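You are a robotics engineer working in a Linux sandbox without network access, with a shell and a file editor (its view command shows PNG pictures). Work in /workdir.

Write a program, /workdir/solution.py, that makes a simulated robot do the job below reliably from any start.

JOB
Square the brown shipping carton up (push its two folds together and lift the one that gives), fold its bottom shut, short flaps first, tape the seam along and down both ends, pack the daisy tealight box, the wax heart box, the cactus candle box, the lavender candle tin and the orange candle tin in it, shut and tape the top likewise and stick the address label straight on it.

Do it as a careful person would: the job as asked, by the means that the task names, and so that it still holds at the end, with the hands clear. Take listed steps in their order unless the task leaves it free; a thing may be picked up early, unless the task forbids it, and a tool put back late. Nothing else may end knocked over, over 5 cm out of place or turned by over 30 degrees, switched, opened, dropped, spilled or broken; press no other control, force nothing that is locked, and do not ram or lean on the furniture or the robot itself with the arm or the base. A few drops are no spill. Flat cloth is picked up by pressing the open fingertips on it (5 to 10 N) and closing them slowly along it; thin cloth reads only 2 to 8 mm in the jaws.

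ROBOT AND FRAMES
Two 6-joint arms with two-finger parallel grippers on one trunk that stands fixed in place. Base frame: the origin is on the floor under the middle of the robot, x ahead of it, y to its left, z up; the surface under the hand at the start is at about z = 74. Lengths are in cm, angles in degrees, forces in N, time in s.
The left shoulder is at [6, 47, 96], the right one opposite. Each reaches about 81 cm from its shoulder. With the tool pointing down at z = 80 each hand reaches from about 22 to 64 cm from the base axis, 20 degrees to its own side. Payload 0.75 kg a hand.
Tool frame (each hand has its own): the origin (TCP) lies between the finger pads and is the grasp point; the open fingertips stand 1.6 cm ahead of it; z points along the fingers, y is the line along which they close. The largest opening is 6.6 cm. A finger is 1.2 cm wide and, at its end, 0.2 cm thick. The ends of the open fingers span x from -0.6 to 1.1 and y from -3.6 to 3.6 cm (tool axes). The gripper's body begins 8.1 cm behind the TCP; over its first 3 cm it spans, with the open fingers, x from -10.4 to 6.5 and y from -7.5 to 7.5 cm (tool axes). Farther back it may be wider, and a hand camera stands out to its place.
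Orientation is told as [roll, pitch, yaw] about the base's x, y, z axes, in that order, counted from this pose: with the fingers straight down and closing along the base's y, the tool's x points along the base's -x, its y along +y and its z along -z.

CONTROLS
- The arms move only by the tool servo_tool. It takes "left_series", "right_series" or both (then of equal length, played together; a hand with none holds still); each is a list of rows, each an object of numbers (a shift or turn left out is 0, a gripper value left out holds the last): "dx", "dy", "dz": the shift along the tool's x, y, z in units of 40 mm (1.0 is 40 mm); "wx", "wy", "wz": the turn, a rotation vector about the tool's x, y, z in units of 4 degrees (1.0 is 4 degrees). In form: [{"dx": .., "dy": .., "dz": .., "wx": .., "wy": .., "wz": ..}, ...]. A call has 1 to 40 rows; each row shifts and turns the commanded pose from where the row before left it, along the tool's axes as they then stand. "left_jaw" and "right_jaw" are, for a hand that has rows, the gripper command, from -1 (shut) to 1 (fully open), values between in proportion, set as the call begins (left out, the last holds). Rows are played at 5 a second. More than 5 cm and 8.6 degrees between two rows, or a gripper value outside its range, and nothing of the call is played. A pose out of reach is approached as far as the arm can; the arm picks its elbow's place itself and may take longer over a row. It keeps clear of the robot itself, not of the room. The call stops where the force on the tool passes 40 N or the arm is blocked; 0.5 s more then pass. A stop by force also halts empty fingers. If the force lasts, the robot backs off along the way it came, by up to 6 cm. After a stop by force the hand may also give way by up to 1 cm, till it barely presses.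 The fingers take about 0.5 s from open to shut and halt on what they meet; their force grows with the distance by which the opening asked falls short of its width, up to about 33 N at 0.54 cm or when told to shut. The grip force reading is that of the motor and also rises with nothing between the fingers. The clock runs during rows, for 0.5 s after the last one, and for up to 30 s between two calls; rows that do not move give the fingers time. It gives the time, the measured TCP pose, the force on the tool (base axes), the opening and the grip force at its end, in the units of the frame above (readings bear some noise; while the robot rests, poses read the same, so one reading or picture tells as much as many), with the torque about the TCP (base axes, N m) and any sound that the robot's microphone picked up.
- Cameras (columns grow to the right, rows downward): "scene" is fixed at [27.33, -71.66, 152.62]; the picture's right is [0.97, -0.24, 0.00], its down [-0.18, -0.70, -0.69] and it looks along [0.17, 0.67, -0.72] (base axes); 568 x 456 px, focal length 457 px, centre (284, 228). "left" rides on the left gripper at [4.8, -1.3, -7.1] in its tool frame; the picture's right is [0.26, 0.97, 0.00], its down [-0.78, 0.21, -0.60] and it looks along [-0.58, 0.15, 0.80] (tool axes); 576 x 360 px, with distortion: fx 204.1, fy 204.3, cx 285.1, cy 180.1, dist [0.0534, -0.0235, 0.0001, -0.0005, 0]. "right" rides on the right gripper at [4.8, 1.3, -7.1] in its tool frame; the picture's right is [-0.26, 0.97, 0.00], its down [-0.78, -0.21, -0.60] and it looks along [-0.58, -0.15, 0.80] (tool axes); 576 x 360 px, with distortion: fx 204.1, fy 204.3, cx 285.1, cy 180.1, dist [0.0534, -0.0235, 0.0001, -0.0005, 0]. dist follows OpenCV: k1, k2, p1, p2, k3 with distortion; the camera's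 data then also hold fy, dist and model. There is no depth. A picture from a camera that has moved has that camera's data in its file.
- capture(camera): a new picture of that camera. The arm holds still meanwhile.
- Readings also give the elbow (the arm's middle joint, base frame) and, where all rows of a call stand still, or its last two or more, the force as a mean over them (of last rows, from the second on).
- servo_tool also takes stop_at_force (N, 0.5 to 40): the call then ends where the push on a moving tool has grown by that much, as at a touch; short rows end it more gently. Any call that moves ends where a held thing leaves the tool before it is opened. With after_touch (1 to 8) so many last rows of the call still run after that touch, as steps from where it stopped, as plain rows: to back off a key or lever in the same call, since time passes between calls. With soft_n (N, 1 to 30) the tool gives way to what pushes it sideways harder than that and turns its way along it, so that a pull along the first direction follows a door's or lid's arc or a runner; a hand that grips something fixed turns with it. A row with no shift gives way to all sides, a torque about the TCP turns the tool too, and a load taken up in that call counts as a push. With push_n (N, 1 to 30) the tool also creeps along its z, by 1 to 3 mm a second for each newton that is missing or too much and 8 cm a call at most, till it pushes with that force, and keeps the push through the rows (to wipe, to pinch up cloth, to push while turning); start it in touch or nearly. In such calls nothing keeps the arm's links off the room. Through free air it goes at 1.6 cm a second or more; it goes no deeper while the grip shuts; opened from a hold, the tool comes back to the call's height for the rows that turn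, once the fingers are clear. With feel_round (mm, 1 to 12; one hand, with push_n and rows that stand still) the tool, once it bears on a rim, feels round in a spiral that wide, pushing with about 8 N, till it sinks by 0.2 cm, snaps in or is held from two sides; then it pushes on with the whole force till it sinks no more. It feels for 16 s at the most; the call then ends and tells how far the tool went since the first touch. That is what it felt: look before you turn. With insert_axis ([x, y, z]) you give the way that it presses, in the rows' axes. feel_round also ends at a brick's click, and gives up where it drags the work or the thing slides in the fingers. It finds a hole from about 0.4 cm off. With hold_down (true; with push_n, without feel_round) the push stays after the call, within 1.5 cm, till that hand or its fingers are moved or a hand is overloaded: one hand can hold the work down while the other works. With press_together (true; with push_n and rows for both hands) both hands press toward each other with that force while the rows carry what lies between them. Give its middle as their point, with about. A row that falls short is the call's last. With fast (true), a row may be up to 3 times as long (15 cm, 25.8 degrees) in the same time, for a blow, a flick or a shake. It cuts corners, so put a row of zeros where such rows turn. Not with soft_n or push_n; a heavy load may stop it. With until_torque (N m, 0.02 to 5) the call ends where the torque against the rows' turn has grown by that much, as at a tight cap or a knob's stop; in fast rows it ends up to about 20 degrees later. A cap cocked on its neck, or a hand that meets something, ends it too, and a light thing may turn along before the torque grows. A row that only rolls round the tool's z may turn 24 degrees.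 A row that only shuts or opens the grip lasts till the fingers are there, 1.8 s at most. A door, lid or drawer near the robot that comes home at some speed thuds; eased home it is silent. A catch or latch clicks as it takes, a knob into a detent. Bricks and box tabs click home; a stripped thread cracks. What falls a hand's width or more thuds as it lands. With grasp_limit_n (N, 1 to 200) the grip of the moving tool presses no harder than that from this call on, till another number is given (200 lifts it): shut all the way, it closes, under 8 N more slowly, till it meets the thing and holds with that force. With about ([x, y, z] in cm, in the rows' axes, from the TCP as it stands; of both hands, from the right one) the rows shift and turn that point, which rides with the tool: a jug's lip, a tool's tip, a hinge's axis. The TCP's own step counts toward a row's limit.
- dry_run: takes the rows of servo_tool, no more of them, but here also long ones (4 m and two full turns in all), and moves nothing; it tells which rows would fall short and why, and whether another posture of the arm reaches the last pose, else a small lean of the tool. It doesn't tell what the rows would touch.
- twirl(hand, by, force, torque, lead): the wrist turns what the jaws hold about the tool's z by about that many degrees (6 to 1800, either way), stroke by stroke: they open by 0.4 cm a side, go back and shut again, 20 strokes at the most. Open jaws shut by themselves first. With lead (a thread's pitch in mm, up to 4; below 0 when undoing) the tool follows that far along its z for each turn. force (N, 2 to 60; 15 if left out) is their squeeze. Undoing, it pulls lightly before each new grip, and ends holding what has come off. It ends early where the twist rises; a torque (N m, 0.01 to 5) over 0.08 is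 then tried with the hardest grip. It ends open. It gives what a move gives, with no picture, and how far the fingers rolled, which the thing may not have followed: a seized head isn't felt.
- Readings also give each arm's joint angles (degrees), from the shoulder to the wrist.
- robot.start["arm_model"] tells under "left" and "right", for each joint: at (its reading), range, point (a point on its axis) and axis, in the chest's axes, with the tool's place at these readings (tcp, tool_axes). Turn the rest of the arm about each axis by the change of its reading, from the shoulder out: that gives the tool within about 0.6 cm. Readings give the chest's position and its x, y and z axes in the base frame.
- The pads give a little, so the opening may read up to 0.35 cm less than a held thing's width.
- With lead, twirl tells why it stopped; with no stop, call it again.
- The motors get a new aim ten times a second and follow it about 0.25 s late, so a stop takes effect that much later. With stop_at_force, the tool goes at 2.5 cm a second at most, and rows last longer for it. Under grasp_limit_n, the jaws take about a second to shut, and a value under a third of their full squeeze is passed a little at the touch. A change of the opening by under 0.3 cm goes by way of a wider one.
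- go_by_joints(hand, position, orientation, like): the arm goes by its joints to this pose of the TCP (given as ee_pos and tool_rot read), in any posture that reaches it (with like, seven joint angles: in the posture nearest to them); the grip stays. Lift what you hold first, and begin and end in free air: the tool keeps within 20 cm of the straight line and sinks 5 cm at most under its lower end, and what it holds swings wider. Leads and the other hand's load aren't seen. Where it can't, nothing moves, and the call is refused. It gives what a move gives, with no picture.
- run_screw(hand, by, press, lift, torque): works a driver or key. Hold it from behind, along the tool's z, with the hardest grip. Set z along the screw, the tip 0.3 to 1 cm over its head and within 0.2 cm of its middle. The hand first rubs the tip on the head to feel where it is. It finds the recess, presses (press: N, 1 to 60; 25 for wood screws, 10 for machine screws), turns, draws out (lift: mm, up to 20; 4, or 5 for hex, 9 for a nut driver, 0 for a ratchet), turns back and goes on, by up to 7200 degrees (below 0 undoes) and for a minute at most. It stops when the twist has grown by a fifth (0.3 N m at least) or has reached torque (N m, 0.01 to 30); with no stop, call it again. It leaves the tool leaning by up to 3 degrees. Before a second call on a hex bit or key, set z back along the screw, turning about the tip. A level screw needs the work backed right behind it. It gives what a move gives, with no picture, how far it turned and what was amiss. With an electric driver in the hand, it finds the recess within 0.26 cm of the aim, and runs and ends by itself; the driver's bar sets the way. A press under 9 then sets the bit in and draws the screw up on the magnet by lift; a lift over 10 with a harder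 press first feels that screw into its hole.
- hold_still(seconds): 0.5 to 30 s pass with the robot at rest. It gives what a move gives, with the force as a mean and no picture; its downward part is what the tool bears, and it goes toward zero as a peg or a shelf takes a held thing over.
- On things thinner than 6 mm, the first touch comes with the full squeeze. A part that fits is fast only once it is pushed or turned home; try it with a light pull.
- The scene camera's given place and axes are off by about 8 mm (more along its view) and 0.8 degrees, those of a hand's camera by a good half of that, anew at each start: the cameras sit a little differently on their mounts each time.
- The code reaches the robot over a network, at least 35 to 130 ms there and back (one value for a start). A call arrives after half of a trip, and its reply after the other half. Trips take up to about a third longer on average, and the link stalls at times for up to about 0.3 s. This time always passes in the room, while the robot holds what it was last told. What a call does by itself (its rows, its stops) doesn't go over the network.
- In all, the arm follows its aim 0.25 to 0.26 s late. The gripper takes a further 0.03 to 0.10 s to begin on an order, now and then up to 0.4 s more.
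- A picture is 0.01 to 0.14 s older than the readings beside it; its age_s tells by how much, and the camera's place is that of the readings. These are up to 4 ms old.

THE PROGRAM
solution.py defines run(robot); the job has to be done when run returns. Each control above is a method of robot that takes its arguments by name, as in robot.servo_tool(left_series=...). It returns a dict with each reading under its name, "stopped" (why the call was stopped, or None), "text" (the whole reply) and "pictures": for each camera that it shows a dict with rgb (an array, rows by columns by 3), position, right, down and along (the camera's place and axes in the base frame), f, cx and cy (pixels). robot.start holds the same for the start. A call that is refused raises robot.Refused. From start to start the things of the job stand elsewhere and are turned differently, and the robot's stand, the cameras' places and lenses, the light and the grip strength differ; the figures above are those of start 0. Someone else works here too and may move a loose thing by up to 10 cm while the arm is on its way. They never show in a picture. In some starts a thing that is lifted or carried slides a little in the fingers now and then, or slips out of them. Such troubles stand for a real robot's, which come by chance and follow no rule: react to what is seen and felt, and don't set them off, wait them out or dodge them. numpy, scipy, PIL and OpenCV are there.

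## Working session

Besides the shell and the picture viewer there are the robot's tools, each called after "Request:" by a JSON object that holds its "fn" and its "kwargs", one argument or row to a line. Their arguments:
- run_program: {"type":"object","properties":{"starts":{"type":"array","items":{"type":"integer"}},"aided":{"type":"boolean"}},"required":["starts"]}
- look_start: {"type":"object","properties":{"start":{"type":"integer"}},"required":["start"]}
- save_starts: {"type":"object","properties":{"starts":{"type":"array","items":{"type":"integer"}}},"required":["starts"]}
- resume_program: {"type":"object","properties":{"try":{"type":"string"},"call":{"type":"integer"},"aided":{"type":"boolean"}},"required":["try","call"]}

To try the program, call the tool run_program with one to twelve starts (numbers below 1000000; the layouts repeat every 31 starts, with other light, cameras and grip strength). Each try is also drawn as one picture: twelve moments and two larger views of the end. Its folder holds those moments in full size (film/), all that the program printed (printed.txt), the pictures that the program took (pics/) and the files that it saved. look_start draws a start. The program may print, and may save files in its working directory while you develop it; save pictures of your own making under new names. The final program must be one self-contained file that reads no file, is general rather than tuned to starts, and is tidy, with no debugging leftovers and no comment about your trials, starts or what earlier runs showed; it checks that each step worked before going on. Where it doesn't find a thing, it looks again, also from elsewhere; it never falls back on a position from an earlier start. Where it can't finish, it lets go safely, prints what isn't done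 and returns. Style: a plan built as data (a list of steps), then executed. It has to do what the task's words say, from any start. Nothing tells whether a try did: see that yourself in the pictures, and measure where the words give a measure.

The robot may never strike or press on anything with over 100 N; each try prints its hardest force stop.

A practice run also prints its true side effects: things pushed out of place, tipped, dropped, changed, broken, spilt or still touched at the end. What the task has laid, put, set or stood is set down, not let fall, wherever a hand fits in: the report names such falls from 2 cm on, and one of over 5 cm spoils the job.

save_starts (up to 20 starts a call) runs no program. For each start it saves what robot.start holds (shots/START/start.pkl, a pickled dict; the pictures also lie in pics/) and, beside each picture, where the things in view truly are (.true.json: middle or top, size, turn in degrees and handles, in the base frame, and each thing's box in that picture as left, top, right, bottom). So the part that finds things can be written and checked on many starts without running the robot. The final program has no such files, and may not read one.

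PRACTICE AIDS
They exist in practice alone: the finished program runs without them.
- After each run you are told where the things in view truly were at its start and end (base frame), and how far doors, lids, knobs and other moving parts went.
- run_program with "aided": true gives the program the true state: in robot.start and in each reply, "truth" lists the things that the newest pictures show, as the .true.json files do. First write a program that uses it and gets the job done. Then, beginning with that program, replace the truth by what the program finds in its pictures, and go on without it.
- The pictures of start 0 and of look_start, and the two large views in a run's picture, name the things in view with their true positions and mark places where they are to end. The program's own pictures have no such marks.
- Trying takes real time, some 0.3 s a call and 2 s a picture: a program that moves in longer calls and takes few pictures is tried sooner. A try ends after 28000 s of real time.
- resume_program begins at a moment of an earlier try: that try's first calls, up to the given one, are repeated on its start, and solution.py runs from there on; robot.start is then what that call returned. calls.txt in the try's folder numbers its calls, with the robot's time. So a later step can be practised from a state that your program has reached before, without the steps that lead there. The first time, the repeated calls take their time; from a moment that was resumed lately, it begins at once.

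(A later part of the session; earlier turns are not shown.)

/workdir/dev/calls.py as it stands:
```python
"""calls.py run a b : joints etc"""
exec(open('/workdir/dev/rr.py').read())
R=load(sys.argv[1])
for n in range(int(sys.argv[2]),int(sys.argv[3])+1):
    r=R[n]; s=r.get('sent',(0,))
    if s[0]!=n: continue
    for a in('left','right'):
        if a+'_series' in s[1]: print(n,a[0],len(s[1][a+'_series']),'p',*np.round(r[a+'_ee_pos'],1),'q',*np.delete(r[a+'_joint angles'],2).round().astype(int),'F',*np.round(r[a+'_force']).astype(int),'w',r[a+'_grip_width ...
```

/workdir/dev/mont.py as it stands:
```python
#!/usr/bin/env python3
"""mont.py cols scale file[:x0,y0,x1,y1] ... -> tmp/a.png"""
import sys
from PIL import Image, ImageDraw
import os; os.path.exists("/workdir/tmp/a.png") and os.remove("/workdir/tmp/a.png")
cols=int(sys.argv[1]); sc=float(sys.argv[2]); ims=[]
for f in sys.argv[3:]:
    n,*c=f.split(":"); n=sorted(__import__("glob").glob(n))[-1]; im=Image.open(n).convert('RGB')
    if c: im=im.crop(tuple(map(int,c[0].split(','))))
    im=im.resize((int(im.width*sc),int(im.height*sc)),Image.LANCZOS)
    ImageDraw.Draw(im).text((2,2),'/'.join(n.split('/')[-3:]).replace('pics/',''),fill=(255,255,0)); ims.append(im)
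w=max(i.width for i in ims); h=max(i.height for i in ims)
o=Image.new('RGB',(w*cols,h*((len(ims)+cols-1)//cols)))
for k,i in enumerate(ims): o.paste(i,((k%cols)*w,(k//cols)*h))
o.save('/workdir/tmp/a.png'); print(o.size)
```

```bash
cd /workdir && cat src/i_goods.py
```

```text
# ---------------------------------------------------------------------------------------------------------------------
# Packing and labelling
# ---------------------------------------------------------------------------------------------------------------------

ANY_LEAN = (0, 10, -10, 20, -20, 30, 40)


@dataclass
class Berth:
    """A good's place in the carton, and how the hand gets there between the walls."""
    landing: tuple  # x and y at which it comes down past the goods that are in already
    resting: tuple  # x and y at which it is set down
    home: tuple     # x and y to which it is then pushed
    heading: float  # toward which the fingers lean, from the carton's x
    leans: tuple    # of the fingers: the first for setting it down, any of them for picking it up


def hover_over(job, arm, thing, hover, opening):
    """Bring a hand to a pose near a thing, and measure the thing afresh from there."""
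    job.body.travel(arm, hover, job.obstacles(), opening)
    views, expected = job.look(arm, scene=False), marks_on(thing.blocks())
    if not job.is_gone(thing, views):
        thing.pose = find_thing(job.screened(views, thing), thing, around(thing.pose.p, 3.6)) or thing.pose
        if cdist(marks_on(thing.blocks()), expected).min(1).max() < 1.6:
            return
    raise Trouble(f"the {thing.name} has been moved")


def release(job, arm, *way_out, opening=WIDE, speed=8):
    job.body.set_jaws(arm, opening, 0.6)
    del job.held[arm]
    arm.load = arm.load[:0]
    job.body.move(arm, *way_out, speed=speed)
    job.body.anchor(arm)


def leaning(headings, lean):
    """Attitudes with level jaws and the fingers leaning toward the headings."""
    return turn(Z, headings) @ turn(Y, -lean) @ POINTING_DOWN


def grasp_place(good, middles, attitudes):
    return middles + good.height / 2 * Z - attitudes @ vec(0.45, 0, 0.6)


def grasp_headings(good, yaw):
    return yaw + np.arange(0, 360, max(good.yaws.stop, 15))


def grasp_ease(job, arm, good, middles, attitudes):
    """How easily a hand comes down on a good, for stacks of places of the good and attitudes of the hand."""
    places, obstacles = grasp_place(good, middles, attitudes), job.obstacles(good, TABLE_TOP)
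    ease, q = job.body.ease(arm, places, attitudes, obstacles, WIDE)
    for height in (4.5, 9):
        fit = ease > 0
        ease[fit] = np.minimum(ease[fit], job.body.ease(arm, places[fit] + height * Z, attitudes[fit], obstacles, WIDE)[0])
    return np.minimum(ease, AMPLE) - np.abs(q[:, 5]) / 600


def best_grasp(job, arm, good, leans):
    """The ease, lean and attitude of the best grasp on a good where it stands."""
    options = [(lean, axes) for lean in leans for axes in leaning(grasp_headings(good, good.pose.yaw), lean)]
    leans, attitudes = map(np.array, zip(*options))
    ease = grasp_ease(job, arm, good, good.pose.p, attitudes)
    best = (ease - np.abs(leans) / 80).argmax()
    return ease[best], leans[best], attitudes[best]


def pick_up(job, arm, good, leans):
    """Take a good off the table; returns the lean at which it is held."""
    body = job.body
    e, lean, axes = best_grasp(job, arm, good, leans)
    log('   grasp', arm.name, good.name[:6], good.pose.p[:2].round(), round(e, 1), lean)
    hover_over(job, arm, good, Pose(grasp_place(good, good.pose.p, axes) + 9 * Z, axes), WIDE)
    axes = min(leaning(grasp_headings(good, good.pose.yaw), lean), key=lambda option: angle_between(option, arm.pose.R))
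    pose = Pose(grasp_place(good, good.pose.p, axes), axes)
    body.settle(arm, pose.shifted((good.height / 2 + 2) * Z), speed=8)
    job.confirm(good, arm)
    body.move(arm, pose, speed=2.5)
    dbg(job, ('good', good, arm, 'down', lean), False)
    if body.lag(arm)[2] > 0.8:
        raise Trouble(f"a finger has come down on the {good.name}")
    body.set_jaws(arm, 0, 0.6)
    if body.width(arm) < 3.5:
        body.set_jaws(arm, WIDE)
        raise Trouble(f"the hand has missed the {good.name}")
    job.held[arm], job.homes[good], arm.opening = good, [pose.shifted(7 * Z), pose], body.width(arm)
    corners = pose.local(marks_on(good.blocks())[::5])
    arm.load = np.c_[corners, np.full(len(corners), 0.3)]
    body.move(arm, pose.shifted(7 * Z), speed=8)
    body.anchor(arm)
    return lean


def shift_good(job, arm, good, merit):
    """Move a good to the best of the free spots on the table; merit rates stacks of middles and yaws like an ease."""
    body = job.body
    job.rest(body.other(arm))
    lean = best_grasp(job, arm, good, ANY_LEAN)[1]
    spots = lattice(np.arange(job.edge + 5, 62, 1.5), np.arange(job.left_edge - 5, -8, -1.5), (good.pose.p[2],))
    spots = spots[gap_to(job.obstacles(good, TABLE_TOP), spots[:, None], 0) > 3]
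    middles, yaws = np.repeat(spots, 24, 0), np.tile(np.arange(0, 360, 15), len(spots))
    outline = marks_on(good.bulk)[::3] @ np.swapaxes(turn(Z, yaws), 1, 2)
    room = gap_to(job.obstacles(good, TABLE_TOP), middles[:, None] + outline, 0.5)
    ease = np.minimum(room, grasp_ease(job, arm, good, middles, leaning(yaws, lean)))
    middles, yaws, ease = (values[ease >= min(ease.max(), 0.2)] for values in (middles, yaws, ease))
    worth = merit(middles, yaws)
    best = (np.minimum(ease, worth) + 0.1 * (ease + worth)).argmax()
    log('   spot', middles[best], yaws[best], ease[best].round(1), worth[best].round(1))
    axes = leaning(yaws[best], pick_up(job, arm, good, (lean,)))
    pose = Pose(grasp_place(good, middles[best], axes), axes)
    body.travel(arm, pose.shifted(6 * Z), job.obstacles(good))
    body.move(arm, pose.shifted(1.5 * Z), pose, speed=4)
    good.pose = level(*middles[best], yaws[best])
    release(job, arm, pose.shifted(9 * Z))


def hand_over(job, good, leans):
    """With the left hand, move a good to where the right hand can take it."""
    def taking(middles, yaws):
        return np.max([grasp_ease(job, job.right, good, middles, leaning(yaws + swing, max(leans)))
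                       for swing in range(0, 360, max(good.yaws.stop, 45))], 0)

    job.rest(job.left)
    shift_good(job, job.left, good, taking)
    job.rest(job.left)


def make_room(job):
    """Move aside the goods that stand where the left hand will push the flat carton, or where the carton will stand."""
    zones = [Block(place_for(job, *place), (END + 2, HALF_WIDTH + 2.5, 9)) for place in (WORKING_PLACE, PACKING_PLACE)]
    zones.append(Block(place_for(job, *PACKING_PLACE), (END + 7, HALF_WIDTH + 9, 9)))
    if job.carton.flat:
        zones += best_squaring(job).room
    for good in sorted(job.goods, key=lambda good: -good.pose.p[1]):
        def aside(middles, yaws):
            outline = middles[:, None] + marks_on(good.bulk)[::3] @ np.swapaxes(turn(Z, yaws), 1, 2)
            room = np.minimum(gap_to(zones, outline, 0), gap_to(job.obstacles(good, TABLE_TOP), outline, 1.5))
            return np.minimum(room, AMPLE) - np.abs(job.left_edge - 10 - middles[:, 1]) / 20

        if gap_to(zones, marks_on(good.blocks()), 0) < 0:
            job.rest(job.left, job.right)
            ease, arm = max(((best_grasp(job, arm, good, ANY_LEAN)[0], arm) for arm in job.body.arms),
                            key=lambda option: min(option[0], 0.5))
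            if ease > 0:
                shift_good(job, arm, good, aside)


def lower_in(job, good, berth, lean):
    """Lower the good in the right hand, which holds it at a lean, into the carton until it bears on something."""
    body, right, pose = job.body, job.right, job.carton.pose
    axes = leaning(pose.yaw + berth.heading, berth.leans[0])
    middle = TABLE + FLOOR + good.height

    def over(spot, height):
        height += 2.5 * sin(abs(lean - berth.leans[0]))
        return Pose(grasp_place(good, vec(*pose(*spot, 0)[:2], middle + height), axes), axes)

    entry = (0, 0.7 * berth.landing[1])
    body.travel(right, over(entry, 13), job.obstacles(good))
    job.confirm_carton()
    body.move(right, over(entry, 6.5), speed=8)
    body.settle(right, over(berth.landing, 4.8), 0.25)
    for spot, height in ((berth.landing, 3), (berth.resting, 2.8), (berth.resting, 1.3), (berth.resting, 0)):
        body.move(right, over(spot, height), speed=3)
        if body.lag(right)[2] > 0.8:
            break
    dbg(job, ('good', good, right, f'in {height}', 0))
    good.pose = level(*pose(*spot, 0)[:2], middle, pose.yaw + berth.heading)
    release(job, right, over(spot, height + 2.5), over(entry, 6.5), over(entry, 15),
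            opening=min(body.width(right) + 1, WIDE))


def push_home(job, good, berth):
    """If a good in the carton is off its place, push it there with the shut fingers; tells whether it was pushed.

    The fingers rise on the way, which takes weight off the good, so that it does not drag the carton along.
    """
    body, right, pose = job.body, job.right, job.carton.pose
    outline = marks_on(good.blocks()) - good.pose.p
    room = vec(HALF_LENGTH, HALF_WIDTH) - (outline @ pose.R).max(0)[:2] - 0.3
    way = (pose(*np.clip(berth.home, -room, room), 0) - good.pose.p) * (1, 1, 0)
    if np.linalg.norm(way) < 1.6:
        return False
    back = -unit(way)
    rear = vec(*good.pose.p[:2], TABLE + FLOOR) + (outline @ back).max() * back
    points = [rear + 1.2 * back + height * Z for height in (17, 10, 4, 0.5)] + [rear + way + 1.8 * Z]
    options = ATTITUDES[(ATTITUDES[:, 2, 2] < -0.7) & (ATTITUDES[..., 2] @ back < 0.1)]
    cost = angle_between(options, leaning(pose.yaw + berth.heading, berth.leans[0])) / 100
    obstacles = job.obstacles(TABLE_TOP, job.carton, good) + job.carton.blocks()[:8]
    attitudes, ease = choose_attitudes(right, [Stage(touching(point, back, options), options, obstacles, cost)
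                                               for point in points], SHUT)
    log('   push', good.name[:6], pose.local(good.pose.p)[:2], (way @ pose.R)[:2], round(ease, 1))
    if ease < -0.5:
        return False
    high, *descent, above, behind, home = (touch(point, back, axes).pose for point, axes in zip(points, attitudes))
    body.travel(right, high, job.obstacles(), SHUT)
    body.move(right, *descent, speed=8)
    body.settle(right, above, 0.3, speed=8)
    body.move(right, behind, home, above)
    body.move(right, *descent, high, speed=8)
    body.anchor(right)
    good.pose = good.pose.shifted(way)
    return True


def pack(job, index, berth):
    good = job.goods[index]
    if not job.carton.surrounds(good.pose.p):
        job.rest(job.left)
        if best_grasp(job, job.right, good, berth.leans)[0] < 0.5:
            hand_over(job, good, berth.leans)
        lower_in(job, good, berth, pick_up(job, job.right, good, berth.leans))
    for attempt in range(3):
        if not push_home(job, good, berth) and attempt:
            break
        job.find(good, job.survey_carton())
        log('   packed at', job.carton.pose.local(good.pose.p))
        dbg(job, ('good', good, job.right, 'truly', 0), False)
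        if not job.carton.surrounds(good.pose.p):
            raise Trouble(f"the {good.name} is not in the carton")
    good.pose = None
    job.wanted.remove(good)


PINCH = Pose((0.25, 0, FINGERTIP), np.c_[Z, X, Y])  # the label's axes at the fingertips, in the tool frame
PINCH_TO_MIDDLE, LABEL_DROOP = 3.9, 12
LABEL_END = vec(-4, 4.1, TOP)  # where the label's far end goes on the carton


def take_label(job):
    """Pinch the label's free end with the left hand and draw it off the feeder, unless an earlier try has done so."""
    body, left, feeder, label = job.body, job.left, job.feeder, job.label
    job.rest(job.right)
    job.face(left, feeder.pose.p, 12)
    views = job.look(left)
    if left in job.held and not find_thing(views, feeder, around(feeder.pose.p, 6)):
        return
    job.find(feeder, views)
    left.load = left.load[:0]
    swings, pitches = lattice((0, 6, -6, 12, -12, 18, -18), (35, 27, 20)).T
    options = feeder.pose.R @ turn(Z, swings) @ turn(Y, pitches) @ PINCH.R.T
    ease = np.min([left.comfort(*left.solve(feeder.pose(spot), options)) for spot in ((-5, 0, 1), (-10, 0, 10))], 0)
    axes = options[(np.minimum(ease, 1) - np.abs(swings) / 30 + pitches / 40).argmax()]

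    def pinch(x, z):
        return fingertip_at(feeder.pose(x - PINCH_TO_MIDDLE, 0, z), axes)

    body.travel(left, pinch(-3.6, 0.6), job.obstacles(), 3)
    body.settle(left, pinch(-2.8, 0.2))
    job.confirm(feeder, left)
    body.move(left, pinch(0, -0.1), speed=3)
    body.set_jaws(left, 0, 0.8)
    body.move(left, pinch(-1.1, 1), pinch(-3.1, 4), pinch(-5.1, 9), speed=3)
    body.anchor(left)
    left.load = np.array([(0, 0, 5, 4), (0, 0, 9, 4)])
    dbg(job, 'label up')
    job.held[left], job.homes[label], job.wanted = label, [pinch(-5.1, 9), pinch(0, 0.5)], []


def label_in_hand(job):
    """Picture the label over the carton; returns the change of the tool's pose that makes up for how it is pinched."""
    pinch = job.body.tool(job.left) @ PINCH
    askew = level(0, 0, 0, job.feeder.pose.yaw - (job.homes[job.label][-1] @ PINCH).yaw)

    def model(x):
        pose = pinch @ nudged(askew, x) @ Pose(R=turn(Y, LABEL_DROOP + x[3])) @ Pose(PINCH_TO_MIDDLE * X)
        return [(placed(blocks, pose), paint) for blocks, paint in job.label.parts]

    views = []
    for swerve in (0, 40, 40, 40):
        job.face(job.right, pinch(PINCH_TO_MIDDLE, 0, 0), 14, swerve)
        views += job.look(job.right, scene=not views)
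        x, doubt, matched = refine(views, model, (0.7, 0.7, 10, 8), (3, 2, 1.2, 0.7, 0.5))
        log('   label in hand', x, doubt, round(matched, 2))
        if swerve and matched > 0.35 and doubt[2] < 1.5:
            job.carton = find_carton(views, job.carton) or job.carton
            return PINCH @ (PINCH @ nudged(askew, x)).inverse()
    raise Trouble("the label is not to be seen in the hand")


def dab(job, x, height=0.0, force=0.0):
    """The waypoint at which the right hand's fingertips press on the label, some way from its far end."""
    pose = job.carton.pose
    axes = min((pose.R @ axes_along(0.7 * X - Z, side * Y) for side in SIDES),
               key=lambda option: abs(job.right.solve(pose(LABEL_END), option)[0][5]))
    return touch(pose(LABEL_END + (x, 0, height)), Z, axes, force)


def lay_label(job):
    """Lay the label along the carton beside the seam, far end first; the right hand holds it while the left lets go."""
    body, left, right = job.body, job.left, job.right

    def laying(point, pitch):
        return job.carton.pose @ fingertip_at(point, axes_along(-cos(pitch) * X - sin(pitch) * Z, Z))

    def holding(pitch, angle, height=0.0):
        return laying(LABEL_END + 9.5 * vec(cos(angle), 0, sin(angle)) + height * Z, pitch) @ amends

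    body.travel(left, laying(vec(2, 0, TOP + 11), 40), job.obstacles())
    amends = label_in_hand(job)
    pitch = max((40, 35, 30), key=lambda option: min(left.comfort_at(holding(option, option + 15, 3.2)), 0.6))
    body.settle(left, holding(pitch, pitch + 15, 3.2))
    body.travel(right, dab(job, -7, 4).pose, job.obstacles(), 4.5)
    job.confirm_carton()
    dbg(job, 'label over', False)
    body.move(left, *(holding(pitch, angle) for angle in np.linspace(pitch + 15, 4, 5)), speed=3)
    body.move(right, dab(job, 1.7, 2), dab(job, 1.7), dab(job, 1.7, force=8))
    dbg(job, 'label laid')
    way_out = [left.pose.shifted(job.carton.pose.R @ way) for way in (vec(4, 0, 1.5), vec(12, 0, 6))]
    release(job, left, *way_out, opening=1, speed=2)
    body.move(right, dab(job, 1.7, 2))
    body.anchor(right)


def press_label(job):
    """Press the label on all along, and see that it lies straight and wholly on the carton's top."""
    body, right = job.body, job.right
    body.travel(right, dab(job, 4.4, 2).pose, job.obstacles(), 4.5)
    for x in (4.4, 7.1, 9.8):
        body.move(right, dab(job, x, 1.5), dab(job, x), dab(job, x, force=8))
        body.move(right, dab(job, x, 2))
    body.anchor(right)
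    views, pose = job.survey_carton(), job.carton.pose
    seen = find_thing(views, replace(job.label, yaws=pose.yaw + np.arange(-18, 19, 6)), around(pose(0, 0, TOP), 6))
    log('   label', seen and (pose.local(seen.p), round(wrap(seen.yaw - pose.yaw, 180), 1)))
    dbg(job, ('good', job.label, job.right, 'truly', 0), False)
    if not (seen and abs(wrap(seen.yaw - pose.yaw, 180)) < 5 and job.carton.surrounds(seen(core_of(job.label.bulk))).all()):
        raise Trouble("the label does not lie straight on the top")
```

```bash
cd /workdir && dev/lg 084_start85 11 | cut -c1-220 | head -70
```

```text
#### runs/084_start85
== mark 196 t=459.9 cpu=26 next 11: turn the carton upright
 carton 0 [40.4 -17] 131 0 [90 90 88 87] 0.05 0.91
 carton 0 [40.4 -17] 131 0 [90 90 88 87] 0.05 0.91
 carton 0 [43.8 -13.9] 131 0 [90 90 88 87] 0.06 0.49
 carton 0 [40.4 -17.1] 132 0 [90 90 88 87] 0.05 0.89
 carton 0 [37.6 -19.1] 131 0 [90 90 88 87] 0.09 0.51
 taped [0.03 0.01 0 0]
 way up [np.float64(1.0), np.float64(0.0), np.float64(0.0), np.float64(0.0)]
 carry [40 -21] [(-1.7, 40), (-1.3, 40), (-1.7, 40), (1.0, 35), (-0.5, 35), (-0.8, 30), (-0.1, 40), (-0.6, 40), (-0.7, 40), (-1.2, 35), (-1.4, 35), (-1.0, 30)] (1.0, 35) (1.4, 39)
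 carton 0 [40.4 -16.9] 130 0 [90 90 88 87] 0.06 0.94
#208 held d=[0.2 0.1 0] dyaw=0 tilt 90 lW 89 rW 89 B:91,91,?,90 T:0,0,?,? lag [0.1 -0.1 -0.1] [-0.2 -0.3 -0.4]
#212 down d=[0.1 -0.8 0.1] dyaw=-2 tilt 90 lW 89 rW 89 B:90,90,90,90 T:0,0,?,? lag [-0.1 -0.1 -0] [0.3 0.1 -0]
 carton 0 [40.5 -21] 101 0 [90 90 88 87] 0.08 0.73
 carton 0 [40.5 -21] 101 0 [90 90 88 87] 0.08 0.73
 carton 0 [37.3 -21.2] 102 0 [90 90 88 87] 0.11 0.48
 carton 0 [40.8 -20.6] 103 0 [90 90 91 91] 0.07 0.88
 carton 0 [44.7 -19.5] 99 0 [90 90 88 87] 0.1 0.49
 way up [np.float64(1.0), np.float64(0.0), np.float64(0.0), np.float64(0.0)]
 carton 0 [40.9 -20.9] 103 0 [-0 1 -1 3] 0.06 0.89
 carry [40 -17] [(0.5, 35), (-0.6, 30), (0.3, 35), (-0.6, 40), (-1.0, 40), (-1.0, 40)] (0.5, 35) (0.7, 37)
 carton 0 [40.7 -20.7] 102 0 [1 -0 -0 2] 0.08 0.91
#231 held d=[0.3 -0 -0] dyaw=0 tilt 90 lW 89 rW 89 B:90,90,90,90 T:0,0,?,? lag [-0.1 -0.1 -0] [-0 -0 -0.2]
#233 down d=[0.1 0.1 0.1] dyaw=-1 tilt 90 lW 89 rW 89 B:90,90,90,90 T:0,0,?,? lag [0.1 -0.1 0.1] [-0.2 -0.2 -0.2]
 carton 0 [40.1 -17.1] 129 0 [-0 1 -1 3] 0.08 0.93
 state d=[0.2 0.1 -0] dyaw=0 tilt 90 lW 89 rW 89 B:90,?,?,? T:0,0,1,-0
== mark 240 t=546.5 cpu=36 next 12: open the top wide
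 flaps [-0.5 0.5 0.5] [-35, -35, -34, -34] [-18, -36, -35, -35]
 carton 0 [40 -17.1] 128 0 [1 4 -0 2] 0.11 0.81
#247 splayed d=[0.2 0.4 -0] dyaw=-1 tilt 90 lW 89 B:?,?,90,90 T:0,?,-85,-88 lag [-0.4 -0.6 0.7] [0.2 0.1 0.3]
 carton 0 [39.6 -17.3] 128 0 [-1 0 -49 -48] 0.04 0.92
 carry [40 -21] [(0.8, 35), (-0.6, 25), (1.1, 35), (-0.6, 40), (-1.0, 40), (-1.0, 40)] (1.1, 35) (0.6, 36)
 carton 0 [39.6 -17.2] 128 0 [-0 1 -49 -47] 0.06 0.88
#262 held d=[0.1 -0 0.1] dyaw=-1 tilt 90 lW 89 rW 89 B:90,90,90,90 T:0,0,?,? lag [0.1 -0 0] [0 0 0.3]
#264 down d=[0.4 -0 0.1] dyaw=-1 tilt 90 lW 89 rW 89 B:90,90,90,90 T:0,0,?,? lag [0 0.1 0.2] [-0 0.3 0.2]
 carton 0 [39.9 -20.7] 104 0 [0 -0 -50 -48] 0.05 0.9
 state d=[0.1 -0.1 -0] dyaw=0 tilt 90 lW 89 rW 89 B:90,?,?,? T:0,0,-47,-50
== mark 271 t=622.2 cpu=46 next 13: pack the daisy tealight box
 spot [39.75 3 75.2] 45 1.3 1.4
 grasp left daisy [37 14] 1.2 10
 find daisy [36.8 13.7] 90 [0.07 0.15 1.57] 1.0 1.0
#279 down daisy l 10 in tool [0.5 -0.1 1.2] in carton [34.3 -5.3 -4] yaw -14 tilt 0 w 6.59 lag [0 0.2 -0] d=[0.1 -0.1 -0] dyaw=0
 grasp right daisy [40 3] 1.4 17
 find daisy [41.4 4.3] 46 [0.09 0.08 1.15] 0.98 1.0
#289 !!TROUBLE the daisy tealight box has been moved pack/pick_up/hover_over d=[0.1 -0.1 -0] dyaw=0 tilt 90 lW 89 B:90,?,90,90 T:0,?,-47,?
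 carton 0 [40 -20.8] 104 0 [1 -1 -50 -47] 0.05 0.91
 find tape g [33.8 -55.5] -2 [0.07 0.08 0.48] 0.99 1.0
 find label [49.3 7.3] -1 [0.05 0.04 0.49] 0.76 1.0
 find daisy [44.7 4.5] 137 [0.23 0.16 3.83] 0.71 0.93
 find wax he [29.3 18.7] 93 [0.05 0.06 1.11] 0.87 1.0
 find cactus [30.8 4] 74 [0.07 0.1 2.08] 0.77 1.0
 find lavend [61 18.1] 0 [0.05 0.04 0] 0.9 1.0
 find orange [52.1 20.1] 0 [0.07 0.05 0] 0.8 1.0
 spot [39.75 1.5 75.2] 15 0.7 1.4
 grasp left daisy [45 4] -0.8 40
 find daisy [45.9 4.5] 0 [2 2 15] 0.0 0.19
#309 !!TROUBLE a move ended early: stopped in row 4 (left hand) pack/hand_over/shift_good/pick_up/settle/move/stroke/play d=[0.2 -0.1 -0] dyaw=0 tilt 90 lW 89 B:90,?,90,90 T:0,?,-47,-50
 carton 0 [40 -20.8] 104 0 [1 -1 -50 -46] 0.04 0.92
 find tape g [33.8 -55.5] -2 [0.07 0.09 0.49] 0.99 1.0
 find label [49.3 7.3] 0 [0.05 0.03 0.42] 0.79 1.0
 find daisy [41.6 4.2] 46 [0.09 0.09 1.61] 0.91 1.0
 find wax he [29.3 18.8] 93 [0.07 0.09 1.48] 1.0 1.0
 find cactus [30.8 3.7] 75 [0.07 0.18 2.25] 0.58 1.0
 find lavend [61 18.1] 0 [0.05 0.04 0] 0.86 1.0
 find orange [52.1 20] 0 [0.07 0.06 0] 0.72 1.0
 grasp right daisy [42 4] 1.1 17
 find daisy [41.5 4.4] 46 [0.13 0.13 1.75] 1.0 1.0
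#332 down daisy r 17 in tool [0.5 -0 1.1] in carton [24.2 -7.5 -4] yaw -58 tilt 0 w 6.6 lag [-0.2 0 -0.1] 
#336 !!TROUBLE a move ended early: stopped in row 5 (right hand) pack/lower_in/travel/play d=[0.2 -0.1 -0] dyaw=0 tilt 90 lW 89 B:90,?,90,90 T:0,?,-47,?
#339 !!TROUBLE a move ended early: stopped in row 5 (right hand) back_off/move/stroke/play d=[0.2 -0.1 -0] dyaw=0 tilt 90 lW 89 B:90,?,90,90 T:0,?,-47,?
```

```bash
cd /workdir && python3 dev/calls.py 084_start85 326 345 | cut -c1-250; sed -n 325,346p runs/084_start85/calls.txt | cut -c1-200; ls runs/084_start85/pics | tail -40 | tr '\n' ' '
```

```text
326 r 18 p 42.2 4.3 85.0 q 55 53 46 -1 64 10 F -11 -15 1 w 6.6
328 r 4 p 41.9 3.9 78.3 q 55 57 51 0 56 10 F 3 4 2 w 6.6
329 r 1 p 42.0 4.3 79.7 q 55 56 51 0 56 9 F 0 0 -5 w 6.6
330 r 1 p 41.9 4.4 78.9 q 55 57 50 -1 56 10 F -7 -10 3 w 6.6
332 r 5 p 41.7 4.3 76.4 q 55 59 51 -1 53 10 F 2 2 3 w 6.6
333 r 3 p 41.7 4.2 76.3 q 55 59 51 -1 53 10 F -5 -5 5 w 4.43
334 r 6 p 41.5 4.0 81.6 q 55 56 48 0 62 9 F 5 8 -16 w 4.43
335 r 26 p 42.6 4.3 81.8 q 55 56 48 -2 60 6 F -9 -12 0 w 4.43
337 r 5 p 42.0 4.2 83.9 q 55 55 44 -1 66 5 F 15 23 -14 w 4.43
338 r 5 p 42.2 4.1 86.9 q 55 55 38 -1 73 5 F 0 -1 0 w 4.43
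340 r 10 p 42.9 4.1 85.0 q 54 52 49 -1 61 10 F 4 2 10 w 4.43
341 r 11 p 42.9 5.7 83.4 q 55 53 50 -1 54 10 F -1 0 1 w 4.46
343 l 24 p 20.0 -9.3 95.4 q 87 33 72 -41 59 108 F -1 14 0 w 6.61
344 r 19 p 37.3 -25.4 105.9 q 35 6 83 -1 94 -10 F 10 6 3 w 4.46
325 736.6 s servo_tool
326 741.0 s servo_tool
327 741.1 s capture
328 742.6 s servo_tool
329 743.5 s servo_tool
330 744.3 s servo_tool
331 744.5 s capture
332 746.2 s servo_tool
333 747.6 s servo_tool
334 749.5 s servo_tool
335 751.6 s servo_tool
336 751.8 s capture
337 753.5 s servo_tool
338 755.3 s servo_tool
339 755.4 s capture
340 758.4 s servo_tool
341 761.2 s servo_tool
342 761.4 s capture
343 767.0 s servo_tool
344 771.9 s servo_tool
345 772.1 s capture
346 772.3 s capture
388_right.json 388_right.png 390_scene.json 390_scene.png 391_right.json 391_right.png 393_scene.json 393_scene.png 394_right.json 394_right.png 396_scene.json 396_scene.png 398_left.json 398_left.png 400_left.json 400_left.png 402_scene.json 402_scene.png 403_left.json 403_left.png 405_scene.json 405_scene.png 406_left.json 406_left.png 408_scene.json 408_scene.png 409_left.json 409_left.png 411_scene.json 411_scene.png 412_left.json 412_left.png 414_scene.json 414_scene.png 415_right.json 415_right.png 417_scene.json 417_scene.png 418_right.json 418_right.png 
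```

```bash
cd /workdir && cat dev/rr.py; cat dev/harness.py; ls runs/084_start85/pics/*.png | tail -16 | tr '\n' ' '; python3 dev/mont.py 2 1 runs/084_start85/pics/{391_right,393_scene,394_right,396_scene}.png
```

```text
"""offline helpers: load(run) -> dict n->reading ; job_at(run,n)"""
import sys,os,glob,pickle; sys.dont_write_bytecode=True
os.makedirs('/workdir/tmp/off',exist_ok=True); os.chdir('/workdir/tmp/off')
for f in sorted(glob.glob('/workdir/src/*.py'))+['/workdir/dev/harness.py']: exec(compile(open(f).read(),f,'exec'))
log=print
def load(run):
    out={}; f=open(f'/workdir/runs/{run}/rec.pkl','rb'); last={}
    try:
        while 1:
            n,r=pickle.load(f); last={**last,**r}; out[n]=dict(last,T={t['name'].replace('brown shipping ','').replace('carton ',''):t for t in r.get('truth') or []})
    except EOFError: return out
class Dummy: Refused=KeyError
def job_at(run,n=None):
    n=n or int(sorted(glob.glob(f'/workdir/runs/{run}/st*.pkl'))[-1][-7:-4]); return restore(Dummy(),run,n)[0]
def view(job,run,n,R=None):
    f=glob.glob(f'/workdir/runs/{run}/c{n:03d}_?.png')[0]; eye={'s':job.scene,'l':job.eyes[job.left],'r':job.eyes[job.right]}[f[-5]]
    return View(eye,dict(json.load(open(f[:-3]+'json')),rgb=cv2.imread(f)[...,::-1]),(R or load(run))[n])
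def draw(v,parts,size=300,reach=.6):
    hsv=cv2.merge([v.hue,v.saturation,v.value]); im=np.clip(cv2.cvtColor(hsv,cv2.COLOR_HSV2BGR)*215,0,255)
    m=np.dstack([v.hidden*120.,v.share_of(parts[0][1])*255,v.share_of(parts[0][1])*255]); P=np.concatenate([v.project(marks_on(b)) for b,_ in parts])
    P=np.clip(P,0,im.shape[1::-1]); c=(P.min(0)+P.max(0))/2; k=size/((P.max(0)-P.min(0)).max()*1.2+20); A=np.c_[np.eye(2)*k,size/2-c*k]
    im,m=[cv2.warpAffine(np.uint8(i),A,(size,size)) for i in(im,m)]
    for b,p in parts:
        o=Outline(v,b,p,reach)
        for q in v.project(marks_on(b)): cv2.circle(im,tuple(np.int32(np.clip(q*k+A[:,2],-9,9999)).tolist()),0,(255,0,0),-1)
        for q in o.edges: cv2.circle(m,tuple(np.int32(q*k+A[:,2]).tolist()),1,(0,0,255),-1)
    return np.hstack([im,m])
def sheet(ims,cols=3):
    ims=ims+[ims[0]*0]*(-len(ims)%cols); cv2.imwrite('/workdir/tmp/a.png',np.vstack([np.hstack(ims[i:i+cols]) for i in range(0,len(ims),cols)]))


# ======================= development harness =======================
from scipy.optimize import least_squares
import pickle, json, os, sys, time, traceback, types
np.set_printoptions(precision=2, suppress=True, linewidth=200)
RESUME=None; UNTIL=99; FROM=None; HOOK=None; STOP_ON_TROUBLE=False
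def log(*a):
    with open('log.txt','a') as f: print(*a,file=f)
class Spy:
    def __init__(s,robot): s.r=robot; s.start=robot.start; s.n=0; s.T={}; s.Refused=robot.Refused; s.note(robot.start)
    def __getstate__(s): return {k:v for k,v in s.__dict__.items() if k not in('r','start','Refused')}
    def note(s,r):
        for t in r.get('truth') or []: s.T[t['name'].replace('brown shipping ','').replace('carton ','')]=dict(t,n=s.n)
        extra=[l[:250] for l in r.get('text','').split('\n') if l and not l.startswith(('left_','right_','clock','chest','left joints','right joints','truth','stops so far')) and l.replace('rip','').strip(' ,.')!='heard:']
        if extra and 'clock' in r and extra!=['heard: snap'] and not r.get('stopped'): log('  TEXT',s.n,extra)
        with open('rec.pkl','ab') as f: pickle.dump((s.n,{k:v for k,v in r.items() if k not in('pictures','text','arm_model')}),f)
        return r
    def servo_tool(s,**k): s.n+=1; return s.note(dict(s.r.servo_tool(**k),sent=(s.n,k)))
    def hold_still(s,**k): s.n+=1; return s.note(s.r.hold_still(**k))
    def capture(s,camera):
        s.n+=1
        r=s.note(s.r.capture(camera=camera)); p=r['pictures'][camera]; cv2.imwrite(f'c{s.n:03d}_{camera[0]}.png',p['rgb'][...,::-1])
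        json.dump({k:(v.tolist() if hasattr(v,'tolist') else v) for k,v in p.items() if k!='rgb'},open(f'c{s.n:03d}_{camera[0]}.json','w')); return r
class Pk(pickle.Pickler):
    def persistent_id(s,o): return o.__name__ if isinstance(o,(type,types.FunctionType)) and globals().get(o.__name__) is o and o.__module__==Pose.__module__ else None
class Un(pickle.Unpickler):
    def persistent_load(s,n): return globals()[n]
def mark(job,index):
    b=job.body; b.reading={k:v for k,v in b.reading.items() if k not in('pictures','truth')}
    with open(f'st{b.robot.n:03d}.pkl','wb') as f: Pk(f).dump((job,index))
    log(f'== mark {b.robot.n} t={b.reading.get("clock")} cpu={time.process_time():.0f} next {index}: {PLAN[index].what if index<len(PLAN) else "END"}')
def restore(robot,run,n):
    job,index=Un(open(f'/workdir/runs/{run}/st{n:03d}.pkl','rb')).load(); job.body.robot.r=robot; job.body.robot.Refused=robot.Refused
    for old,new in zip((job.gun,job.feeder,*job.goods),(tape_gun(),label_feeder(),*goods())): old.parts,old.bulk=new.parts,new.bulk
    for k,v in dict(held={},calibrated=True,unexplored=[],label=address_label(),wanted=[t for t in (job.feeder,*job.goods) if t not in getattr(job,'packed',[])]).items(): job.__dict__.setdefault(k,v)
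    job.gun.yaws=tape_gun().yaws
    return job,index
def tcarton(job):
    """truth in the frame of the believed carton"""
    T=job.body.robot.T; n=job.body.robot.n; o=''
    if job.carton and 'carton' in T and T['carton']['n']==n:
        t=T['carton']; c=vec(*t['centre']); w=min((job.carton.wall(i).p for i in(2,3)),key=lambda p:np.linalg.norm(p-c))
        o+=f" d={((c-w)@turn(Z,job.carton.pose.yaw)).round(1)} dyaw={wrap(t['yaw']-job.carton.pose.yaw,180):.0f} tilt {t['tilt']}"
    T={k:t for k,t in T.items() if t['n']==n}
    o+=''.join(f" {k[0]}W {T[k]['now']:.0f}" for k in('left wall','right wall') if k in T)
    for e in('bottom','top'): o+=f' {e[0].upper()}:'+','.join(f"{T[f'{k} {e} flap']['now']:.0f}" if f'{k} {e} flap' in T else '?' for k in('left','right','front','back'))
    return o
def moved(job):
    t=job.body.robot.T.get('carton'); now=np.r_[t['centre'],t['yaw']/5]; last=getattr(job,'_last',now*0)
    if np.abs(now-last).max()<.45: return ''
    job._last=now; return tcarton(job).split(' tilt')[0]
def tgun(job,guess):
    t=job.body.robot.T.get('red tape gun')
    if not t or t['n']!=job.body.robot.n: return None
    c=vec(*t['centre']); h=vec(*t['handles'][0]); f=lambda x:from_rotvec(x)@guess.R
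    x=least_squares(lambda x:np.r_[(f(x)@vec(9.33,1.78,0)-(c-h))/.05,(np.degrees(np.arccos(f(x)[2,2]))-t['tilt'])/.4*(t['tilt']>5),x*.05,(x@guess.R[:,0])*.7],np.zeros(3)).x
    return Pose(h,f(x))
def dbg(job,tag,picture=True):
    b=job.body; T=b.robot.T
    if picture: b.robot.capture(camera='scene')
    o=f'#{b.robot.n} '
    if isinstance(tag,str): log(o+tag+tcarton(job),'lag',*(b.lag(a).round(1) for a in b.arms))
    elif tag[0]=='mark': log('   state'+tcarton(job)+tthings(job)*(tag[1]==2)); mark(job,tag[1])
    elif tag[0]=='trouble':
        log(o+'!!TROUBLE',str(tag[1]).split(': the force on')[0],'/'.join(f.name for f in traceback.extract_tb(tag[1].__traceback__)[1:]),tcarton(job))
        if STOP_ON_TROUBLE: raise KeyboardInterrupt
    elif tag[0]=='tape':
        g0=b.tool(job.right)@tag[1].inverse(); g=tgun(job,g0); P=job.carton.pose
        lean=lambda g:round(atan2(-g.R[:,0]@P.R[:,0],-g.R[2,0]))
        log(o+'tape',np.round(tag[2],1) if not isinstance(tag[2],str) else tag[2],'est',P.local(g0(ROLLER)).round(1),lean(g0),*(('true',P.local(g(ROLLER)).round(1),lean(g)) if g else ()),'rips',b.heard.count('rip'),'SNAP'*('snap' in b.heard),moved(job))
    elif tag[0]=='hang':
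        tool=b.tool(job.right); g=tgun(job,tool@GUN_HANG.inverse())
        if g: d=GUN_HANG.inverse()@g.inverse()@tool; log(o+'hang',d.p.round(1),to_rotvec(d.R).round(),b.reading['right_finger_force'])
    elif tag[0]=='good':
        _,good,arm,what,lean=tag; t=T.get(good.name)
        if t and t['n']==b.robot.n:
            c=vec(*t['centre']); log(o+what,good.name[:6],arm.name[0],lean,'in tool',b.tool(arm).local(c).round(1),'in carton',job.carton.pose.local(c).round(1),'yaw',round(wrap(t['yaw']-job.carton.pose.yaw,180)),'tilt',t['tilt'],'w',b.width(arm),'lag',b.lag(arm).round(1),moved(job))
        else: log(o+what,good.name[:6],arm.name[0],lean,'unseen','w',b.width(arm),'lag',b.lag(arm).round(1))
def tthings(job):
    T=job.body.robot.T; o=''
    for th,k in [(job.gun,'red tape gun'),(job.feeder,'address label')]+[(g,g.name) for g in job.goods]:
        if th.pose and k in T:
            t=T[k]; d=vec(*(t['handles'][0] if th is job.gun else t['centre']))-th.pose.p; dy=wrap(t['yaw']-th.pose.yaw,90)*(len(th.yaws)>1)
            if np.abs(d).max()>.35 or abs(dy)>3: o+=f' {th.name[:6]} {d.round(1)} {dy:.0f}'
    return o
def run(robot):
    t0=time.time(); globals()['print']=lambda *a,**k:__import__('builtins').print(*a,**k) if k else None
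    try:
        if RESUME: job,first=restore(robot,*RESUME)
        else: job,first=Job(Spy(robot)),0
        if HOOK: HOOK(job)
        undone=execute(job,PLAN[:UNTIL],first if FROM is None else FROM)
        log('FAILED '+undone[0].what if undone else 'FINISHED')
    except KeyboardInterrupt: pass
    except Exception as e: log('ABORT',repr(e),[(f.name,f.line[:70]) for f in traceback.extract_tb(e.__traceback__)[-4:]])
    log('wall',round(time.time()-t0),'cpu',round(time.process_time()))
runs/084_start85/pics/394_right.png runs/084_start85/pics/396_scene.png runs/084_start85/pics/398_left.png runs/084_start85/pics/400_left.png runs/084_start85/pics/402_scene.png runs/084_start85/pics/403_left.png runs/084_start85/pics/405_scene.png runs/084_start85/pics/406_left.png runs/084_start85/pics/408_scene.png runs/084_start85/pics/409_left.png runs/084_start85/pics/411_scene.png runs/084_start85/pics/412_left.png runs/084_start85/pics/414_scene.png runs/084_start85/pics/415_right.png runs/084_start85/pics/417_scene.png runs/084_start85/pics/418_right.png (1152, 912)
```

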